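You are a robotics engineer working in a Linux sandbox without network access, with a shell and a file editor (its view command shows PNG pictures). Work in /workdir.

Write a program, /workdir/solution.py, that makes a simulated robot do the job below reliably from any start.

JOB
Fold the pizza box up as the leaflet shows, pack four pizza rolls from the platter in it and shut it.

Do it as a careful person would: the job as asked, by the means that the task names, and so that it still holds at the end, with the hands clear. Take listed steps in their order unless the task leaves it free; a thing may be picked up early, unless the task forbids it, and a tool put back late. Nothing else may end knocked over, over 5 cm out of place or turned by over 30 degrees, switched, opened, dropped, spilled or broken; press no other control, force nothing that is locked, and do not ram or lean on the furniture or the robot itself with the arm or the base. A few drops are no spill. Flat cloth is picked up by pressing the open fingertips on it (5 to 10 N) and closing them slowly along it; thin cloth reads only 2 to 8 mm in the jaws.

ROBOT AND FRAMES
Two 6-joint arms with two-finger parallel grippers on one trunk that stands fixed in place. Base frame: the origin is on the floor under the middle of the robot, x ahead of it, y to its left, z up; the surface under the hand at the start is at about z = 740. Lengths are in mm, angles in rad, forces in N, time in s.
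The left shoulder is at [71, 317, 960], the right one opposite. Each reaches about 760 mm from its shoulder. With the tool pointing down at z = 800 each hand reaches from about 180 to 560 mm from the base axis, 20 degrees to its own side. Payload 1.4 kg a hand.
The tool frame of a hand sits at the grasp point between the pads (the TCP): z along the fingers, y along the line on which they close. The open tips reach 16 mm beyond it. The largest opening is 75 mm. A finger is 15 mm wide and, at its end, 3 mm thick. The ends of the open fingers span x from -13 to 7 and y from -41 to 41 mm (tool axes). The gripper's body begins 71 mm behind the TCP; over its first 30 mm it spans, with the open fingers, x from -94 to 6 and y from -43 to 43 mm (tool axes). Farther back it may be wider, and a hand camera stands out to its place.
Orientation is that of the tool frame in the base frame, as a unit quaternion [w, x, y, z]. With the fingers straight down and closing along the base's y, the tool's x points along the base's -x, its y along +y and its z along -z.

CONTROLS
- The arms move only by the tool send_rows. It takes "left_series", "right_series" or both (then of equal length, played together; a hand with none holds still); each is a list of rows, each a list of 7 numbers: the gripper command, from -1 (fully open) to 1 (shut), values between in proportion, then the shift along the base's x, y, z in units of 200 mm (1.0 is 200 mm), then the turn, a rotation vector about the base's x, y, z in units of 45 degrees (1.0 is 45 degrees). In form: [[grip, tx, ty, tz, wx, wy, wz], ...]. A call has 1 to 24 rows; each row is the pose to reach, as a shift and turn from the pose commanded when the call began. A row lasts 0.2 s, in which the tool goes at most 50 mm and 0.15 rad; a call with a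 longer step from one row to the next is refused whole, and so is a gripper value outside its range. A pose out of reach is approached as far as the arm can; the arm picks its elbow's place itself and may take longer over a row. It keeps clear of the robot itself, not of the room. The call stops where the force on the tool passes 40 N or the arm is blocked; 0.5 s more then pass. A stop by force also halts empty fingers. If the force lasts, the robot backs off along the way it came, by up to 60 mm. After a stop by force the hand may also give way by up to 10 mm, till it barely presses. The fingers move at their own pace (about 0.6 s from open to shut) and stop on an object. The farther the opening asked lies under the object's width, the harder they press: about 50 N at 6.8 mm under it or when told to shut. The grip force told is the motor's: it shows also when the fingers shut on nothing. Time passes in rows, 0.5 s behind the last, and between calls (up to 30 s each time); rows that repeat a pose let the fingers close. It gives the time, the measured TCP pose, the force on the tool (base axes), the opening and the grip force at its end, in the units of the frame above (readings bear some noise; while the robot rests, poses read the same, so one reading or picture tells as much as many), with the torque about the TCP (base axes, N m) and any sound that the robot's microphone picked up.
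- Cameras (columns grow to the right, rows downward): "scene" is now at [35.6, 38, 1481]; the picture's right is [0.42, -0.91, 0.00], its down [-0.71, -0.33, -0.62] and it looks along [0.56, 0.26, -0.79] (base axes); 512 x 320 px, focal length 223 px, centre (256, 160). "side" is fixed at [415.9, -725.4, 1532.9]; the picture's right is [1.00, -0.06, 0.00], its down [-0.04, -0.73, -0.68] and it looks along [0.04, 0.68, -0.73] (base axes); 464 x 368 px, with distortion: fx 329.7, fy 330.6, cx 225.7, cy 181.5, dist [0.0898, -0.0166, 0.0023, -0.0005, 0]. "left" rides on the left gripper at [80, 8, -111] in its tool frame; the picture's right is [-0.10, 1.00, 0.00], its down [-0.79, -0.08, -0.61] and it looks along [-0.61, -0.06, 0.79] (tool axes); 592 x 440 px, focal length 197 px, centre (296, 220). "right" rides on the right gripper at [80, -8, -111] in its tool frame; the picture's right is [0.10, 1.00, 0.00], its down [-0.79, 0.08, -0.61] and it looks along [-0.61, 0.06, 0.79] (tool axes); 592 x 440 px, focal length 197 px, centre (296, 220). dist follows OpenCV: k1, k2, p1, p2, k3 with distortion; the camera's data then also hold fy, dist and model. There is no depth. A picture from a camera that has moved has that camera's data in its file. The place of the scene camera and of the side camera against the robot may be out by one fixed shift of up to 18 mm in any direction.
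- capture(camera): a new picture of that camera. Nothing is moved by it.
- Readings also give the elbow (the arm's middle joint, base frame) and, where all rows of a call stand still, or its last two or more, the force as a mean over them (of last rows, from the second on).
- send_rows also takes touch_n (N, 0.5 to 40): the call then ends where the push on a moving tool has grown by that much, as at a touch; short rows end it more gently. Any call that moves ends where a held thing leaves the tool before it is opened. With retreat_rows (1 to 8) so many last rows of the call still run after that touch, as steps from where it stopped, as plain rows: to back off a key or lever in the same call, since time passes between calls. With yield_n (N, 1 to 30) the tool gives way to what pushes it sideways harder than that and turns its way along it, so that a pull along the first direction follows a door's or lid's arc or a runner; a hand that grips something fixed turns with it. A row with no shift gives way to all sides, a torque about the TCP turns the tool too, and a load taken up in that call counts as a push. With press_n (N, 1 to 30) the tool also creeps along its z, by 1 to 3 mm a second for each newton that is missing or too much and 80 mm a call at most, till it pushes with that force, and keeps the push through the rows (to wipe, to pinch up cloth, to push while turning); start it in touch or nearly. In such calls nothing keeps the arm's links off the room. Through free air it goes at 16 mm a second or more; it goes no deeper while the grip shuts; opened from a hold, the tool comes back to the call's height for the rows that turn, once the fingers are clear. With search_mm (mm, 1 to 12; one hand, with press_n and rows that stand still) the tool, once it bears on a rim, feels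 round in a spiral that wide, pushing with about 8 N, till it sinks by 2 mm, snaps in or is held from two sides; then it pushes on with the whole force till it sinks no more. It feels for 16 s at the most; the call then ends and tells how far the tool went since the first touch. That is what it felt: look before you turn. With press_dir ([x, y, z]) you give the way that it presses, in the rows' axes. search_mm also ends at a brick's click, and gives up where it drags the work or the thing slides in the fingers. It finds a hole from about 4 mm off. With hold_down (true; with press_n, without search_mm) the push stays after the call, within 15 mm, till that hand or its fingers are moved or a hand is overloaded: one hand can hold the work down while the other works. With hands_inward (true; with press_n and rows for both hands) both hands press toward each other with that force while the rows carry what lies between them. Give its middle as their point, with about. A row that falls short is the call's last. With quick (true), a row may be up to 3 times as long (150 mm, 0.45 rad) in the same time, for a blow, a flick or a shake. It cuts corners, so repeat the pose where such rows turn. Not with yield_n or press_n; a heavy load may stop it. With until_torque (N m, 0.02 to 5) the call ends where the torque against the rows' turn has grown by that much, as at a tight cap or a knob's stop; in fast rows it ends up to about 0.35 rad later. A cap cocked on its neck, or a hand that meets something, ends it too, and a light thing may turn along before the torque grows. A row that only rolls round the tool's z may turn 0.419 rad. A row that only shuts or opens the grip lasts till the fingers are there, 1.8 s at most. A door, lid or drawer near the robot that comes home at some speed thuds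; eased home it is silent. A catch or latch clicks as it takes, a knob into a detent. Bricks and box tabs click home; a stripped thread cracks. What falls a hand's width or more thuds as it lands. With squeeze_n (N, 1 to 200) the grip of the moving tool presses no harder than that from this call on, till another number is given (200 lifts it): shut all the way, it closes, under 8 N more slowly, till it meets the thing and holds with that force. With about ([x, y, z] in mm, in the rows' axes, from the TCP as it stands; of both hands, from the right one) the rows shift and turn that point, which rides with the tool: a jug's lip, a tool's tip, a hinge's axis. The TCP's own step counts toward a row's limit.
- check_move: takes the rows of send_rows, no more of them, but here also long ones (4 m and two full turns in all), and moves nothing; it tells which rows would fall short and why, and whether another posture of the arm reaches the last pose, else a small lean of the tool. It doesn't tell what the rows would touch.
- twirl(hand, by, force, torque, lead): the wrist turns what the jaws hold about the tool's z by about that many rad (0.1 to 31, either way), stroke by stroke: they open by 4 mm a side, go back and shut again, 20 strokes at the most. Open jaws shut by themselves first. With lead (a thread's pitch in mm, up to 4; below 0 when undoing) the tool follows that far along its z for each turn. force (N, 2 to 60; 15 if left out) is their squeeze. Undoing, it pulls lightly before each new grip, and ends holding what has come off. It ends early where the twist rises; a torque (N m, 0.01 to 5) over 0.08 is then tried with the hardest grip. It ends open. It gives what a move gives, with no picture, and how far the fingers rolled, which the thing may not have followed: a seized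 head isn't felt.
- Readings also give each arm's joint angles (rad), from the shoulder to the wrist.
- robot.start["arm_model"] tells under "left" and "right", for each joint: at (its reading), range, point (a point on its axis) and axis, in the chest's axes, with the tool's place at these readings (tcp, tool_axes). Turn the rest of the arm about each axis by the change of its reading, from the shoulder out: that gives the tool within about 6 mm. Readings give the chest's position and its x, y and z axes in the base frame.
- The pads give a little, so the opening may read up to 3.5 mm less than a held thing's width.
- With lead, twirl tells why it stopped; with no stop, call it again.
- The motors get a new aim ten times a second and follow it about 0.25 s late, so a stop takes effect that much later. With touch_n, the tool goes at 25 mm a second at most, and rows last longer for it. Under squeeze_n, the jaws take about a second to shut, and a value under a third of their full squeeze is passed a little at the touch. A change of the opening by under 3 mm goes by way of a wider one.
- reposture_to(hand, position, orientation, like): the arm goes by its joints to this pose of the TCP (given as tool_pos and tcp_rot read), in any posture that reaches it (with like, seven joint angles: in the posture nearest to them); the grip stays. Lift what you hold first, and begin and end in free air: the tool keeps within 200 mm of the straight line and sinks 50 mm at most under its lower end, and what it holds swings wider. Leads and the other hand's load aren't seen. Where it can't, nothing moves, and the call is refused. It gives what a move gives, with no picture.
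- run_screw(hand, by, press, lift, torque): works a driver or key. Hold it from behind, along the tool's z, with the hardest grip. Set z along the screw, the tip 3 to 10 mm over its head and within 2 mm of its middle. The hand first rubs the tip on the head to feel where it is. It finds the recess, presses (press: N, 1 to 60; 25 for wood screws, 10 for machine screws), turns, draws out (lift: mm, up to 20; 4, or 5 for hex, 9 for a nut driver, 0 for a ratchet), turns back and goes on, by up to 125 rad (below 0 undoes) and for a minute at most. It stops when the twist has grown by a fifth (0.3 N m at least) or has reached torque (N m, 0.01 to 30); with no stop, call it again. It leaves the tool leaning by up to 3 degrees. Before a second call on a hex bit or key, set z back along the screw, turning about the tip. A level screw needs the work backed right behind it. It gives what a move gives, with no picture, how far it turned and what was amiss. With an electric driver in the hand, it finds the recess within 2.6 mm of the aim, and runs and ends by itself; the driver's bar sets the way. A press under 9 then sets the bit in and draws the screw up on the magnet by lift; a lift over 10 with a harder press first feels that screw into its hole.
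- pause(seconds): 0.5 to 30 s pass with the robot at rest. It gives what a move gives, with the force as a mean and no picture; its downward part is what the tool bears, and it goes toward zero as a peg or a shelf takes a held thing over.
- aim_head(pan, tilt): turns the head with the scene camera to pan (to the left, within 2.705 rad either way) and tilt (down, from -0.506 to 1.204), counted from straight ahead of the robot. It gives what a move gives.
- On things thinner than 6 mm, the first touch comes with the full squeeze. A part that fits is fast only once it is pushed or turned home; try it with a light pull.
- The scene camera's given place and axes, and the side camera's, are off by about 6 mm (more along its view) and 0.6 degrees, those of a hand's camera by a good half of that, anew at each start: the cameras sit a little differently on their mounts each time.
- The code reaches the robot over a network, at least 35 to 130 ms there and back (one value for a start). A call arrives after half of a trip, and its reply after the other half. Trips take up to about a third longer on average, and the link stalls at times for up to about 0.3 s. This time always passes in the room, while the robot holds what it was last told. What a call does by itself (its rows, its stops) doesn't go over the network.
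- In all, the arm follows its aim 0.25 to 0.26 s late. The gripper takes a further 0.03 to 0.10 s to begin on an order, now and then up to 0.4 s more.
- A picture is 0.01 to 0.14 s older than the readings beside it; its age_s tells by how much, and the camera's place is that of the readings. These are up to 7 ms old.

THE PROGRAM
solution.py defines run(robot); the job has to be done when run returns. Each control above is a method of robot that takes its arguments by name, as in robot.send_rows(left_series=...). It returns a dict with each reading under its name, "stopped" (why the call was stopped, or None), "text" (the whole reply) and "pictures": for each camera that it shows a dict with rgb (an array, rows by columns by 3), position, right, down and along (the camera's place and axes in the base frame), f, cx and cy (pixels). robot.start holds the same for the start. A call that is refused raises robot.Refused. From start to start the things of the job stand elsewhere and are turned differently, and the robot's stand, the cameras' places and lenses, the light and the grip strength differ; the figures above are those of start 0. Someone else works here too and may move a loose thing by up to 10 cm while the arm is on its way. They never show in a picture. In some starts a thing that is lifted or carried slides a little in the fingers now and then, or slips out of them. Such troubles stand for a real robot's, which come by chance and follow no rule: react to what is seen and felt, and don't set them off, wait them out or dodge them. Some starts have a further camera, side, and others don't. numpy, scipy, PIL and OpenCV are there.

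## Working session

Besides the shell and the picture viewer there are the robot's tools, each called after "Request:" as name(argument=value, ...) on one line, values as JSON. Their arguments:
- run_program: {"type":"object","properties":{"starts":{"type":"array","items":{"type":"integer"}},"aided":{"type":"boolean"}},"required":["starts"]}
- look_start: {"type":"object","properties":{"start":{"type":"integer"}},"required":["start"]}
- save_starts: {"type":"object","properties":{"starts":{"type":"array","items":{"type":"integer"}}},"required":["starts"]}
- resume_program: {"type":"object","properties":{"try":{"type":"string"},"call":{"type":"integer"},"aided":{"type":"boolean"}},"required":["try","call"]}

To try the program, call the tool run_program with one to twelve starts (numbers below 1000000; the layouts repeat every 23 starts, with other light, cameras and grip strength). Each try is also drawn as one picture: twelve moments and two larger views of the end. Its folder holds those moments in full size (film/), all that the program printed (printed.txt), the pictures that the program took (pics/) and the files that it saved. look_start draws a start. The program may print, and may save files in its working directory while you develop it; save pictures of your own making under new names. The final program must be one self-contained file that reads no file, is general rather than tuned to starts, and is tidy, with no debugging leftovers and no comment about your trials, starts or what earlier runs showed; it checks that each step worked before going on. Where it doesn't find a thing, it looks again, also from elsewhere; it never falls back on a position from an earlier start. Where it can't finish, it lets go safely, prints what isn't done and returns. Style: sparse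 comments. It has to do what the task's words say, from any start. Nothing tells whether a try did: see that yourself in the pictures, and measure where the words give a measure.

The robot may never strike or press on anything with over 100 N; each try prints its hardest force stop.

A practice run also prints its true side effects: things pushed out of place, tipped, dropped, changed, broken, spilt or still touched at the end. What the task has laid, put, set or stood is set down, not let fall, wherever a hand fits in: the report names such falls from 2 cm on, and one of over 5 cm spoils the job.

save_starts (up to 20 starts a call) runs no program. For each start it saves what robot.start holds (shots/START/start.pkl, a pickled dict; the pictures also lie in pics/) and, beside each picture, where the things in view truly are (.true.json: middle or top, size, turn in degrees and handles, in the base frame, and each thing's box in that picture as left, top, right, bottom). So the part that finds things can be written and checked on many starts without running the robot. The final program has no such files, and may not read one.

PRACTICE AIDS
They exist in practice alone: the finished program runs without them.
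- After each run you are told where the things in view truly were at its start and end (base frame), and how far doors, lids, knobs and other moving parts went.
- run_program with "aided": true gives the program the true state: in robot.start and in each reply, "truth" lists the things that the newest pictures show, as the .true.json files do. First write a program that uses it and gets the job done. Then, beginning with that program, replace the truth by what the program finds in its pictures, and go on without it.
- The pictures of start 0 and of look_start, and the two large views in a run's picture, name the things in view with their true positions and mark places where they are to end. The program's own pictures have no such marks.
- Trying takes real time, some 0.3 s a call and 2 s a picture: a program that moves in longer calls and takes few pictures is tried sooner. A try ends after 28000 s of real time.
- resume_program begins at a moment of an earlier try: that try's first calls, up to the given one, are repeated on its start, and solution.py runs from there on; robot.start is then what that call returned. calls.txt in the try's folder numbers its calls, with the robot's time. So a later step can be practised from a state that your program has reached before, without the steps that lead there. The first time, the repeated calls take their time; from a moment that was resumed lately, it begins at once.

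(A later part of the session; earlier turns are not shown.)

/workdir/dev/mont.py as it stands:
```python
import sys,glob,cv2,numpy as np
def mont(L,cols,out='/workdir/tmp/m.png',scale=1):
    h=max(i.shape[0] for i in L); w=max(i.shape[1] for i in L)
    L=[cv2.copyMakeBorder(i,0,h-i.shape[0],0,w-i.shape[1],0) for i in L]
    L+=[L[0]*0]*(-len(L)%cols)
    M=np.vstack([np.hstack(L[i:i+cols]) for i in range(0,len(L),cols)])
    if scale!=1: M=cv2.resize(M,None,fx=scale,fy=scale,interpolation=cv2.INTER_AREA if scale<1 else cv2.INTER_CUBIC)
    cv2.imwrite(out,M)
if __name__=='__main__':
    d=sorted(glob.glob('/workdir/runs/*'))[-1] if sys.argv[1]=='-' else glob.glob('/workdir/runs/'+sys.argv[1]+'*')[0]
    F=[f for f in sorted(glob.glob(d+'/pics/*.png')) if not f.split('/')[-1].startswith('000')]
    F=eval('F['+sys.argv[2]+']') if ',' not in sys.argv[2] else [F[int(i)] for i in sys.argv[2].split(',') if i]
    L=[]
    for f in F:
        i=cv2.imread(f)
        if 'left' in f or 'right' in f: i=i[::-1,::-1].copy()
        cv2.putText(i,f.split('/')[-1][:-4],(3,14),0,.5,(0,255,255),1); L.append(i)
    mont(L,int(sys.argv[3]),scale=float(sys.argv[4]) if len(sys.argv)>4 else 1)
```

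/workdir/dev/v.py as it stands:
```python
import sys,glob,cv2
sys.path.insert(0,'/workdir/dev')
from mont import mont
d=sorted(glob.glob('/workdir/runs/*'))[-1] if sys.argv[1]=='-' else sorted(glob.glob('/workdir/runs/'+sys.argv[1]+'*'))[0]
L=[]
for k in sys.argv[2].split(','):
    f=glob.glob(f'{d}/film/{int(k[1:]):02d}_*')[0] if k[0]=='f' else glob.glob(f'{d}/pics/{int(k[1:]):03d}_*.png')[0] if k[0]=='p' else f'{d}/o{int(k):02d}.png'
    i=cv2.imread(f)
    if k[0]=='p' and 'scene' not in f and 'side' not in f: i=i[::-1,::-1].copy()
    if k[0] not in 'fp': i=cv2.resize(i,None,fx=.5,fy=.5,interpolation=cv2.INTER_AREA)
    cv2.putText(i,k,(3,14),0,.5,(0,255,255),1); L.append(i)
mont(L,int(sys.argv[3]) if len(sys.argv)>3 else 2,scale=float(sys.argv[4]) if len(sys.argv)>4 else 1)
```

```bash
cd /workdir && sed -n 1530,2010p solution.py
```

```text
                self.fold(name, lambda name: self.walls())
            else:
                self.drag(self.best_stand('fS'))
        for name in sorted(('nS', 'fS'), key=self.est.angle):
            self.fold(name, self.creased)

    def lid_edges(self):
        """The flap gets a light crease only: its spring is what holds the shut lid."""
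        for name in ('fW', 'FL', 'nW'):
            self.fold(name, self.creased)

    # The ears

    def ear_pose(self, name, flip, angle, wall=90):
        side, end = 1 if name[0] == 'n' else -1, 1 if name[1] == 'F' else -1
        y, z = polar(31.4, wall)
        R = rz(90 - 90 * end - side * end * angle)
        hinge = [end * 93.3, side * (91.6 + y), z + 1.5]
        return T(R @ rz(180 * flip) @ DOWN, hinge + R @ [45 if flip else 37, 0, 16])

    def ear_plan(self, name):
        """The fingers come down astride the ear, turned ahead by a lead that spares the wrist."""
        def poses(flip, lead, top):
            start, wall = self.est.angle(name), self.est.angle(name[0] + 'S')
            swing = [self.ear_pose(name, flip, a) for a in np.linspace(start + lead, top, 9)]
            astride = T(swing[0][:3, :3], self.ear_pose(name, flip, start, wall)[:3, 3])
            return [raised(astride, 40), astride] + swing

        return (product(FLIPS, (0, 8, 16, 24, 32, 40), (162, 155, 148, 140)), poses,
                lambda flip, lead, top: lead / 100 - top / 50)

    def ear(self, name):
        def swing(a, b):
            return self.move(RIGHT, [(self.ear_pose(name, flip, angle), 0) for angle in
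                                     np.linspace(a, b, int(abs(b - a) / 8) + 2)[1:]], turn=.149)

        options, poses, cost = self.ear_plan(name)
        flip, lead, top = self.approach(RIGHT, 32, options, poses, cost)
        start, astride = self.est.angle(name), poses(flip, lead, top)[1]
        rest = start + lead
        self.exact(RIGHT, raised(astride, 24), 32, 2)
        self.to(RIGHT, astride, step=15)
        held = self.grip(RIGHT, self.ear_pose(name, flip, rest, self.est.angle(name[0] + 'S')), 32)
        if held:
            if swing(rest, top):
                self.wait(1)
                self.bends[name] += self.jaws(RIGHT) > .8
            rest = lasting(top)
            swing(top, rest)
        self.let_go(RIGHT, self.ear_pose(name, flip, rest, 86), 26, 40)
        self.est.shake(4, 2)
        self.expect(**{name: (rest - 18, rest, rest + 9) if held else (start - 9, start, rest + 9)})
        self.look(RIGHT)

    def turn_in(self, name, least):
        """The more often an ear has been bent right over, the less it need seem to stay in."""
        for _ in range(4):
            if self.bends[name] and self.est.angle(name) > least - 3 * min(self.bends[name], 4):
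                return
            self.ear(name)
        raise Stuck('an ear does not stay in')

    def hold_down(self, ear):
        """The left hand presses on the flat inner wall, out of the right hand's way to this ear."""
        def pose(z, x, flip, phi, pitch):
            return finger(self.crease('FW'), x, 88, z, phi, 0, flip, pitch)

        options, poses, cost = self.ear_plan(ear)
        way = poses(*self.choose(RIGHT, options, poses, cost, others=[]))
        Q = postures(RIGHT, [self.aim(RIGHT, M) for M in way[:5]])[0]
        hold = self.approach(
            LEFT, 0, product((0, -30, 30, -60, 60), FLIPS, (41, 46, 52), (0, -10, -20, 15)),
            lambda *option: [pose(20, *option), pose(1.5, *option)],
            lambda x, flip, phi, pitch: (abs(x) + abs(phi - 46) + abs(pitch)) / 200, others=Q)
        self.exact(LEFT, pose(10, *hold), 0, 2)
        self.move(LEFT, [(pose(3, *hold), 0, [0, 0, -n]) for n in (0, 3, 6, 8)])

    def ears(self):
        self.settle(self.stand(385))
        self.park(RIGHT)
        if LEFT not in self.est.eye:
            self.survey(LEFT, [(100, 10, 60, 15), (110, 30, 90, 25), (150, 0, 60, 35)])
        for names in (('fFE', 'fBE', 'nBE'), ('nFE',)):
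            self.hold_down(names[0])
            for name in names:
                self.turn_in(name, 75)
            self.to(LEFT, raised(self.at(LEFT), 50))
        self.park(RIGHT)

    # The front wall

    def roll_front(self):
        """The right hand holds the box; the left rolls the front wall up and over the ears."""
        def pose(flip, pitch, inner, outer=None):
            span = np.subtract(inner if outer is None else outer, inner)
            phi = 90 + np.degrees(np.arctan2(span[1], span[0])) if span.any() else 45
            gap = norm(span)
            return finger(self.crease('FW'), 0, *inner, phi, gap, flip, pitch, -1), gap

        def behind(wall, top, inner):
            return (polar(48.1, wall) + polar(6.6, wall + top) + polar(28, wall + top + inner)
                    + polar(1.5, wall + top + inner - 90))

        def poses(*option):
            out = [pose(*option, *tips)[0] for tips in path[::2] + path[8:]]
            return out + [raised(out[-1], 60)]

        def holds(*option):
            M = self.wall('nS', *option, angle=90)
            return [raised(M, 45), M]

        path = ([((87, 10),)] + [(behind(a, 8, 6) + polar(3, a - 90),) for a in range(10, 86, 15)]
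                + [(behind(90, 20, 10) + [2, 1],), (behind(89, 35, 12), (8, 32)),
                   (behind(85, 55, 15), (8, 28)), (behind(86, 70, 25), (4, 25)),
                   (behind(87, 75, 45), (3.5, 21)), ((-24, 24), (4, 15)), ((-16, 15), (4, 15))])
        option = self.choose(LEFT, product(FLIPS, (0, -10, 10, -20, 20, -30, 30)), poses,
                             lambda flip, pitch: abs(pitch) / 50, gap=30)
        Q = postures(LEFT, [self.aim(LEFT, M) for M in poses(*option)])[0]
        bent = sum(map(self.est.angle, ('FW', 'WT', 'IW'))) > 60
        self.travel(LEFT, pose(*option, (125, 75 if bent else 45))[0], 0)
        options = [(X, flip, pitch) for X, flip in ((-66, 0), (-50, 1))
                   for pitch in (0, -15, 15, -30)]
        wide = 26 + 100 * np.cos(rad(min(self.est.angle('nS'), 86)))
        hold = holds(*self.approach(RIGHT, wide, options, holds,
                                    lambda X, flip, pitch: abs(pitch) / 200, gap=wide, others=Q))[1]
        if not self.grip(RIGHT, hold, wide):
            raise Stuck('the fingers missed the side wall')
        self.est.guess('nS', 90, 3)
        self.est.shake(2, 1)
        self.fit(self.view(LEFT))
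        held = self.command[RIGHT]
        if bent:
            self.play(RIGHT, [(raised(held, -5), 0)], 8)
            astride = [pose(*option, np.add(outer, (-45, 55)), outer) for outer in
                       ((118, 12), (75, 7), (42, 7), (29, 16), (18, 22), (9, 25))]
            self.exact(LEFT, *astride[0], 2)
            for M, gap in astride[1:]:
                self.follow(LEFT, M, gap, tolerance=4)
        else:
            self.play(RIGHT, [(self.box @ rocked(8) @ inv(self.box) @ held, 0)], 8)
            self.exact(LEFT, pose(*option, (118, 13))[0], 0, 2)
            self.to(LEFT, *pose(*option, *path[0]), step=15)
            self.play(RIGHT, [(raised(held, -5), 0)], 8)
            for tips in path[1:8]:
                self.follow(LEFT, *pose(*option, *tips), tolerance=4)
        self.expect(FW=(0, 54, 90), WT=(0, 48, 90), IW=(0, 30, 66))
        for tips in path[8:]:
            self.follow(LEFT, *pose(*option, *tips), most=14, tolerance=3, tries=3)
        self.follow(LEFT, pose(*option, (-8, 14), (1.5, 14))[0], 20, tries=3)
        doubled = self.seat()
        self.play(RIGHT, [(held, 30)])
        self.play(RIGHT, [(raised(held, 50), 30)])
        if not doubled:
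            raise Stuck('the inner wall did not come down')
        self.est.lock()
        self.unsure = {}
        self.est.shake(5, 2)

    def seat(self):
        """Grips the doubled wall and tilts the grip, which slides the tabs down to their slots."""
        def tilted(deg):
            frame = self.crease('FW')
            return frame @ about([0, 1.5, 48], [rad(deg), 0, 0]) @ inv(frame) @ gripped

        self.stay(LEFT, 2, 12)
        self.stay(LEFT, 2, 0, squeeze_n=30)
        M = gripped = self.at(LEFT)
        for deg in (-5, -10, -15, -20):  # lifts an inner wall that drags on the base
            if 12 < self.jaws(LEFT) < 26:
                self.to(LEFT, tilted(deg), 0, squeeze_n=45)
        doubled = 6.5 < self.jaws(LEFT) < 14
        for deg in (4, 8, 12, 15, 18, 21):
            if doubled and not self.clicked:
                M = tilted(deg)
                self.to(LEFT, M, 0, [0, 0, -.4 * deg], squeeze_n=30)
        self.to(LEFT, raised(M, 2), 30)
        self.to(LEFT, raised(gripped, 65), squeeze_n=200)
        return doubled

    def press_tabs(self, offset):
        """Feels where the doubled wall stands, then presses on its top till the tabs click."""
        def pose(flip, z, X=93.3):
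            return finger(crease(FLAT, 'FW'), 0, X - 96.6, z - 1.5, 90, 0, flip)

        flip, = self.approach(RIGHT, 34, product(FLIPS),
                              lambda flip: [pose(flip, 90), pose(flip, 30)])
        self.grip(RIGHT, pose(flip, 32), 34)
        doubled, X = 6.5 < self.jaws(RIGHT) < 12, self.tip(RIGHT)[0] + offset
        self.let_go(RIGHT, pose(flip, 32), 24, 32)
        if doubled:
            self.exact(RIGHT, pose(flip, 58, X), 0, .8)
            for force in (0, 6, 12, 18, 24):
                if not self.clicked and self.tip(RIGHT)[2] > 44:
                    self.to(RIGHT, pose(flip, 51, X), 0, [0, 0, -force])
        self.to(RIGHT, pose(flip, 95, X))
        return doubled

    def front(self):
        if not self.est.locked:
            self.settle(self.stand(385))
            self.park(RIGHT)
            self.roll_front()
        self.park(LEFT)
        for offset in (-1, 1.5, -3):
            if not self.clicked and not self.press_tabs(offset):
                self.est.locked = False
                self.expect(FW=(0, 55, 90), WT=(0, 45, 90), IW=(0, 50, 105))
                raise Stuck('the front wall has sprung open')
        if not self.clicked:
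            raise Stuck('the tabs do not click home')
        self.look(RIGHT)

    # The back wall

    def packing_place(self):
        x = max(360, self.est.edge + 72)
        self.settle(self.stand(x, x - 470, 125))

    def back_wall(self):
        """Tips the box back onto its back wall, which creases that against the table."""
        def poses(top, *option):
            M = self.wall(*option, depth=26)
            return [raised(M, 45)] + [rocked(a) @ M for a in np.linspace(0, top, 5)]

        self.packing_place()
        if self.est.angle('BW') < 20:
            for name in ('nBE', 'fBE'):
                self.turn_in(name, 79)
        options = product((86, 74, 62), ('nS', 'fS'), (0, 25, -25), FLIPS, (0, -15, 15, -30, -40))
        top, *option = self.approach(
            RIGHT, 30, options, poses,
            lambda top, name, X, flip, pitch: (abs(X) + abs(pitch)) / 200 - top / 24,
            gap=30, skip=set(NAMES) - set(branch('LID')))
        M = self.wall(*option, depth=26)
        if self.take_wall(option[0], M):
            self.move(RIGHT, [(raised(rocked(a) @ M, -3), 0) for a in np.linspace(5, top, 18)])
            self.wait(3)
            self.move(RIGHT, [(rocked(a) @ M, 0) for a in np.linspace(top, 0, 18)])
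        self.let_go(RIGHT, M)
        self.est.shake(5, 2)
        self.expect(BW=(0, lasting(top) - 8, 54))
        self.look(RIGHT)
        if self.est.angle('BW') < 12:
            self.bends['nBE'] = self.bends['fBE'] = 0
            raise Stuck('the back wall does not come up')

    # The rolls

    def in_box_frame(self, rolls):
        return [apply(inv(self.box), [*xy, TABLE])[:2] for xy in rolls]

    def turns(self, xy, gap):
        """For each tilt of the hand at a roll's place: how good it is, the best yaw, the tilt."""
        def rate(*turn):
            return self.rate(LEFT, [grasp(xy, z, *turn) for z in (19, 78)], gap, ['base'], True)

        return [max((rate(yaw, tilt) - abs(yaw + 90) / 900 - tilt / 200, yaw, tilt)
                    for yaw in range(-190, -19, 15)) for tilt in (0, 12, 24, 34, 42)]

    def plan_carry(self, rolls):
        """A roll, a free spot, and the hand's yaw and tilt at each; makes room if need be."""
        places = self.in_box_frame(rolls)
        crowded = not free_spots(places)
        loose = [k for k, xy in enumerate(places) if packed(xy) == crowded]
        for k in sorted(loose, key=lambda k: norm(places[k])):
            roll, self.rolls = places[k], rolls[:k] + rolls[k + 1:]
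            takes, free = self.turns(roll, 72), free_spots(places[:k] + places[k + 1:])
            for spot in sorted(free, key=lambda spot: crowded * norm(spot - roll)):
                score, take, put = max((min(a[0], b[0]) - abs(a[2] - b[2]) / 12, a[1:], b[1:])
                                       for a, b in product(takes, self.turns(spot, 48))
                                       if abs(a[2] - b[2]) <= 12)
                if score > -np.inf:
                    return roll, take, spot, put
        raise Stuck('no more rolls are to be had')

    def rolls_in_view(self, hand, picture):
        C = self.est.camera(hand, self.q(hand))[0]
        return self.in_box_frame(find_rolls(picture, C, self.est.edge))

    def holds_roll(self):
        return self.opening[LEFT] == 0 and 30 < self.jaws(LEFT) < 55

    def grip_gently(self):
        """Jaws that press less than asked jerk further shut, so the hold is asked to be light."""
        self.stay(LEFT, 1, 0, squeeze_n=3)
        self.stay(LEFT, 1, squeeze_n=1)

    def pick(self, roll, turn):
        """Takes a roll, unless it or a neighbour has been moved; gives the place where it lay."""
        self.travel(LEFT, grasp(roll, 85, *turn), 72)
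        seen = self.rolls_in_view(LEFT, self.capture(LEFT))
        roll = next((xy for xy in seen if norm(xy - roll) < 30), None)
        if roll is None:
            return None
        self.exact(LEFT, grasp(roll, 42, *turn), 72, 2)
        M, seen = grasp(roll, 13, *turn), self.rolls_in_view(LEFT, self.capture(LEFT))
        others = [xy for xy in seen if norm(xy - roll) > 18]
        tips = apply(M, [[0, -37, 16], [0, 37, 16]])[:, :2]
        there = packed(roll) or len(others) < len(seen)
        if there and all(norm(tips - xy, axis=1).min() > 22 for xy in others):
            self.to(LEFT, M, step=15)
            if self.tip(LEFT)[2] < 19:
                self.grip_gently()
            self.to(LEFT, grasp(roll, 45, *turn), step=15)
        self.bias[LEFT] = np.zeros(3)
        return roll

    def set_down(self, xy, turn):
        self.exact(LEFT, grasp(xy, 36, *turn), None, 2)
        if self.holds_roll():
            self.to(LEFT, grasp(xy, 11, *turn), step=12)
        self.stay(LEFT, 3, 60, squeeze_n=200)
        self.to(LEFT, grasp(xy, 85, *turn))

    def carry(self, roll, take, spot, put):
        roll, before = self.pick(roll, take), self.box
        if self.holds_roll() and roll[0] > 155:
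            self.to(LEFT, grasp((162, -15), 45, -130, put[1]), step=30)
            if not self.fit(self.view(LEFT)) or apart(before, self.box, 20, .15) > 1:
                place = apply(inv(self.box) @ before, [*roll, 0])[:2]
                take = take[0] + np.degrees(change(self.box, before)[1][2]), take[1]
                self.to(LEFT, grasp(place, 45, *take), step=30)
                self.set_down(place, take)
                raise Stuck('the box is no longer where it was')
            self.to(LEFT, grasp((150, spot[1] / 2), 45, *put), step=30)
        if self.holds_roll():
            way = raised(self.at(LEFT), 29), grasp(spot, 74, *put)
            self.move(LEFT, [(M, 0) for M in way], step=30)
            self.set_down(spot, put)
        else:
            self.to(LEFT, raised(self.at(LEFT), 40), 72, squeeze_n=200)

    def pack(self):
        self.packing_place()
        for _ in range(10):
            for pan in (0, .45, -.3):
                rolls = find_rolls(*self.overview(pan), self.est.edge)
                if len(rolls) >= 4:
                    break
            if sum(map(packed, self.in_box_frame(rolls))) >= 4:
                self.rolls = rolls
                return
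            self.carry(*self.plan_carry(rolls))
        raise Stuck('the rolls do not get into the box')

    # The lid

    def behind_lid(self, wall, lid, flip, pitch, off=1.5):
        """The shut fingers on the lid's outside, at these angles of back wall and lid."""
        slope = wall + lid
        tip = (polar(48.1, wall) + polar(np.interp(slope, [50, 95], [158, 125]), slope)
               + polar(off, slope - 90))
        return finger(crease(FLAT, 'BW'), 0, *tip, np.interp(slope, [90, 180], [45, 70]), 0,
                      flip, pitch, -1)

    def swing_lid(self):
        """The right hand swings the lid over; the left backs the box, then tucks the flap in."""
        def horn(X, z, phi, flip, pitch):
            return finger(crease(FLAT, 'FW'), 0, X - 96.6, z - 1.5, phi, 0, flip, pitch)

        def pushes(*option):
            return ([self.behind_lid(max(wall - 10, 15), lid, *option, off=30)]
                    + [self.behind_lid(*angles, *option) for angles in arc + [(89, 90)]])

        def horns(*option):
            return [horn(*place, *option) for place in ((125, 70, 55), (101, 38, 55), (77, 59, 72))]

        def push(angles, most):
            self.expect(BW=(15, angles[0], 90), LID=(0, max(angles[1] - 3, 0), 93))
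            if self.follow(RIGHT, self.behind_lid(*angles, *right), 0, most, 3.5) > 15:
                raise Stuck('the lid jams')

        def tuck(X, z):
            self.follow(LEFT, horn(X, z, 72, *left), most=5)

        wall, lid = self.est.angle('BW'), max(self.est.angle('LID'), 0)
        arc = [(a, lid + 4) for a in np.linspace(wall, 89, int(abs(89 - wall) / 18) + 2)]
        arc += [(89, a) for a in (15, 25, 35, 45, 54, 61, 67) if a > lid + 6]
        options = list(product(FLIPS, (0, -15, 15)))
        right = self.choose(RIGHT, options, pushes, lambda flip, pitch: abs(pitch) / 100, gap=0)
        Q = postures(RIGHT, [self.aim(RIGHT, M) for M in pushes(*right)])[0]
        self.travel(RIGHT, drawn_back(pushes(*right)[0], 60), 0)
        left = self.approach(LEFT, 0, options, horns, lambda flip, pitch: abs(pitch) / 200,
                             gap=0, others=Q[:-1])
        self.exact(LEFT, horn(101, 38, 55, *left), 0)
        self.to(RIGHT, pushes(*right)[0])
        for angles in arc:
            push(angles, 6)
        self.move(LEFT, [(horn(135, 50, 72, *left), 0), (horn(125, 80, 72, *left), 0)])
        push((89, 72), 8)
        angles = dict(BW=90, LID=70, FL=np.clip(self.est.angle('FL'), 52, 60))
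        X, _, z = apply(frames(rad([angles.get(name, 0) for name in HINGES]))['FL'], [-367.3, 0, 0])
        self.exact(LEFT, horn(X + 10, z - 15, 72, *left), 0)
        for place in np.linspace([X, z - 15], [77, 59], 4):
            tuck(*place)
        push((89, 76), 8)
        push((89, 80), 8)
        tuck(84, 59)
        push((89, 85), 8)
        self.to(LEFT, horn(115, 88, 72, *left))
        for angle in (88, 92, 95):
            push((89, angle), 10)
        self.to(RIGHT, raised(self.behind_lid(89, 90, *right), 70), step=10)

    def check_lid(self):
        """A shut lid shows its print and hides the rolls; of an open one the angles are noted."""
        self.park(LEFT)
        for name, deg in SHUT.items():
            self.est.guess(name, deg, 1)
        self.unsure = {}
        for place in ((110, 90, 130), (135, 50, 110)):
            self.viewpoint(RIGHT, *place, (-30, -15, 15, 30))
            view = self.view(RIGHT)
            self.est.shake(8, 3)
            self.fit(view)
            rolls = [xy for xy in self.rolls_in_view(RIGHT, view.picture) if abs(xy).max() < 90]
            C = inv(self.box) @ self.est.camera(RIGHT, view.q)[0]
            if not rolls and print_on_top(view.picture, C):
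                return
        states = [dict(BW=wall, LID=lid, FL=55)
                  for wall, lid in product(range(46, 89, 7), range(40, 83, 4))]
        state = max(states, key=lambda state: self.est.score(view, **state))
        self.expect(**{name: (deg - 9, deg, deg + 9) for name, deg in state.items()})
        raise Stuck('the lid does not stay shut')

    def shut(self):
        self.packing_place()
        for hand in HANDS:
            self.park(hand)
        try:
            self.swing_lid()
        except Stuck:
            self.release()
            if self.unsure:
                self.expect(BW=(15, 50, 90), LID=(0, lasting(self.est.angle('LID')), 90))
            raise
        self.wait(3)
        self.check_lid()

    # The whole

    def release(self):
        """Takes the force off both hands, lets go and parks them."""
        for hand in HANDS + HANDS:
            try:
                if apart(self.read(hand), PARKED[hand], 60, .3) > 1:
                    gap = self.jaws(hand) + 20 * (1 < self.jaws(hand) < 55)
                    self.play(hand, [(self.read(hand), gap)] * 2, squeeze_n=200)
                    self.park(hand)
            except (Stuck, self.robot.Refused):
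                self.command[hand] = self.read(hand)

    def attempt(self, name, step):
        for k in range(5):
            try:
                if k and step != self.find:
                    self.find()
                step()
                return True
            except (Stuck, self.robot.Refused, np.linalg.LinAlgError) as trouble:
                print(f'While trying to {name}: {trouble}.')
                self.release()
        return False

    def steps(self):
        return [('find the blank', self.find), ('fold the sides up', self.sides),
                ('turn the ears in', self.ears), ('lock the front wall', self.front),
                ('crease the wings and the flap', self.lid_edges),
                ('raise the back wall', self.back_wall), ('pack the rolls', self.pack),
                ('shut the lid', self.shut)]

    def work(self):
        steps = self.steps()
        while steps and self.attempt(*steps[0]):
            steps.pop(0)
        self.release()
        print('Not done: ' + ', '.join(name for name, _ in steps) + '.' if steps else 'All done.')


def run(robot):
    Job(robot).work()
```

```bash
cd /workdir && for n in 116 126; do echo == $n; cat runs/085_start$n/printed.txt; ls runs/085_start$n/pics | grep png | sed 's/.png//' | tr '\n' ' '; echo; grep -n "aim_head" runs/085_start$n/calls.txt | tr '\n' ';'; echo; done; cat runs/085_start116/pics/811_right.json | head -30
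```

```text
== 116
While trying to crease the wings and the flap: the arm was stopped on its way.
All done.
000_left 000_right 000_scene 000_side 006_scene 009_right 011_right 013_right 016_right 020_scene 023_right 035_right 037_right 049_right 051_right 070_right 073_right 083_right 086_right 095_right 097_right 107_right 109_right 121_right 123_right 131_right 136_left 138_left 140_left 143_left 150_right 166_right 168_right 182_right 184_right 197_right 200_left 206_right 219_right 224_right 229_left 280_right 282_right 290_right 294_right 302_right 304_right 315_right 318_right 329_right 331_right 340_right 342_right 352_right 354_right 363_right 366_right 374_right 376_right 386_right 390_right 400_right 402_right 413_right 415_right 424_right 428_right 438_right 440_right 449_right 451_right 462_right 465_right 477_right 479_right 491_right 493_right 505_right 507_right 509_right 511_right 526_right 528_right 537_right 544_scene 546_right 549_right 563_right 565_right 573_right 575_right 589_right 592_right 600_right 602_right 611_right 613_right 626_right 628_right 636_right 639_right 646_right 648_right 659_right 663_scene 665_left 668_left 674_left 685_scene 687_left 690_left 696_left 707_scene 709_left 712_left 718_left 730_scene 732_left 735_left 739_scene 741_left 744_left 750_left 761_scene 764_left 811_right 
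4:4 10.3 s aim_head;15:15 29.8 s aim_head;495:495 735.4 s aim_head;610:610 942.9 s aim_head;632:632 974.3 s aim_head;654:654 1006.5 s aim_head;677:677 1038.7 s aim_head;686:686 1051.0 s aim_head;708:708 1081.0 s aim_head;
== 126
While trying to pack the rolls: the box is no longer where it was.
All done.
000_left 000_right 000_scene 000_side 005_scene 008_right 010_right 012_right 015_right 018_scene 021_right 032_right 036_right 046_right 048_right 060_right 064_right 078_right 082_right 095_right 097_right 110_right 114_right 123_right 125_right 141_right 145_right 155_right 157_right 167_right 171_left 174_left 176_left 178_left 183_right 200_right 202_right 216_right 218_right 232_right 235_left 242_right 256_right 262_right 267_left 314_right 316_right 327_right 330_right 341_right 343_right 353_right 357_right 368_right 370_right 379_right 381_right 391_right 394_right 404_right 406_right 415_right 417_right 427_right 430_right 439_right 442_right 451_right 453_right 463_right 467_right 477_right 479_right 488_right 490_right 501_right 503_right 517_right 519_right 528_right 530_right 545_right 547_right 557_right 559_right 568_right 571_right 586_right 589_right 599_right 601_right 610_right 612_right 627_right 630_scene 632_left 634_left 640_left 651_scene 653_left 655_left 661_left 672_scene 674_left 677_left 683_left 695_scene 697_left 701_left 707_left 716_scene 718_right 721_scene 723_left 726_left 732_left 743_scene 746_left 795_right 
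3:3 11.0 s aim_head;14:14 29.7 s aim_head;577:577 971.4 s aim_head;598:598 1004.4 s aim_head;619:619 1037.2 s aim_head;642:642 1072.0 s aim_head;663:663 1104.1 s aim_head;668:668 1118.9 s aim_head;690:690 1152.1 s aim_head;
{"position": [179.7, -0.5, 975.7], "right": [-0.1413, 0.9887, 0.0503], "down": [0.5688, 0.0395, 0.8216], "along": [0.8102, 0.1447, -0.5679], "f": 197.3, "cx": 296.0, "cy": 220.0, "age_s": 0.113}
```

```bash
cd /workdir && python3 dev/v.py 085_start116 p280,p290,p302,p315,p329,p340,p352,p363,p374,p386,p400,p413,p424,p438,p449,p462,p477,p491,p505,p511,p526,p537,p544,p549 6 .45 && cp tmp/m.png tmp/m1.png && python3 dev/v.py 085_start126 p314,p327,p341,p353,p368,p379,p391,p404,p415,p427,p439,p451,p463,p477,p488,p501,p517,p528,p545,p695,p697,p701,p707,p716 6 .45 && cp tmp/m.png tmp/m2.png
```

```text
(no output)
```

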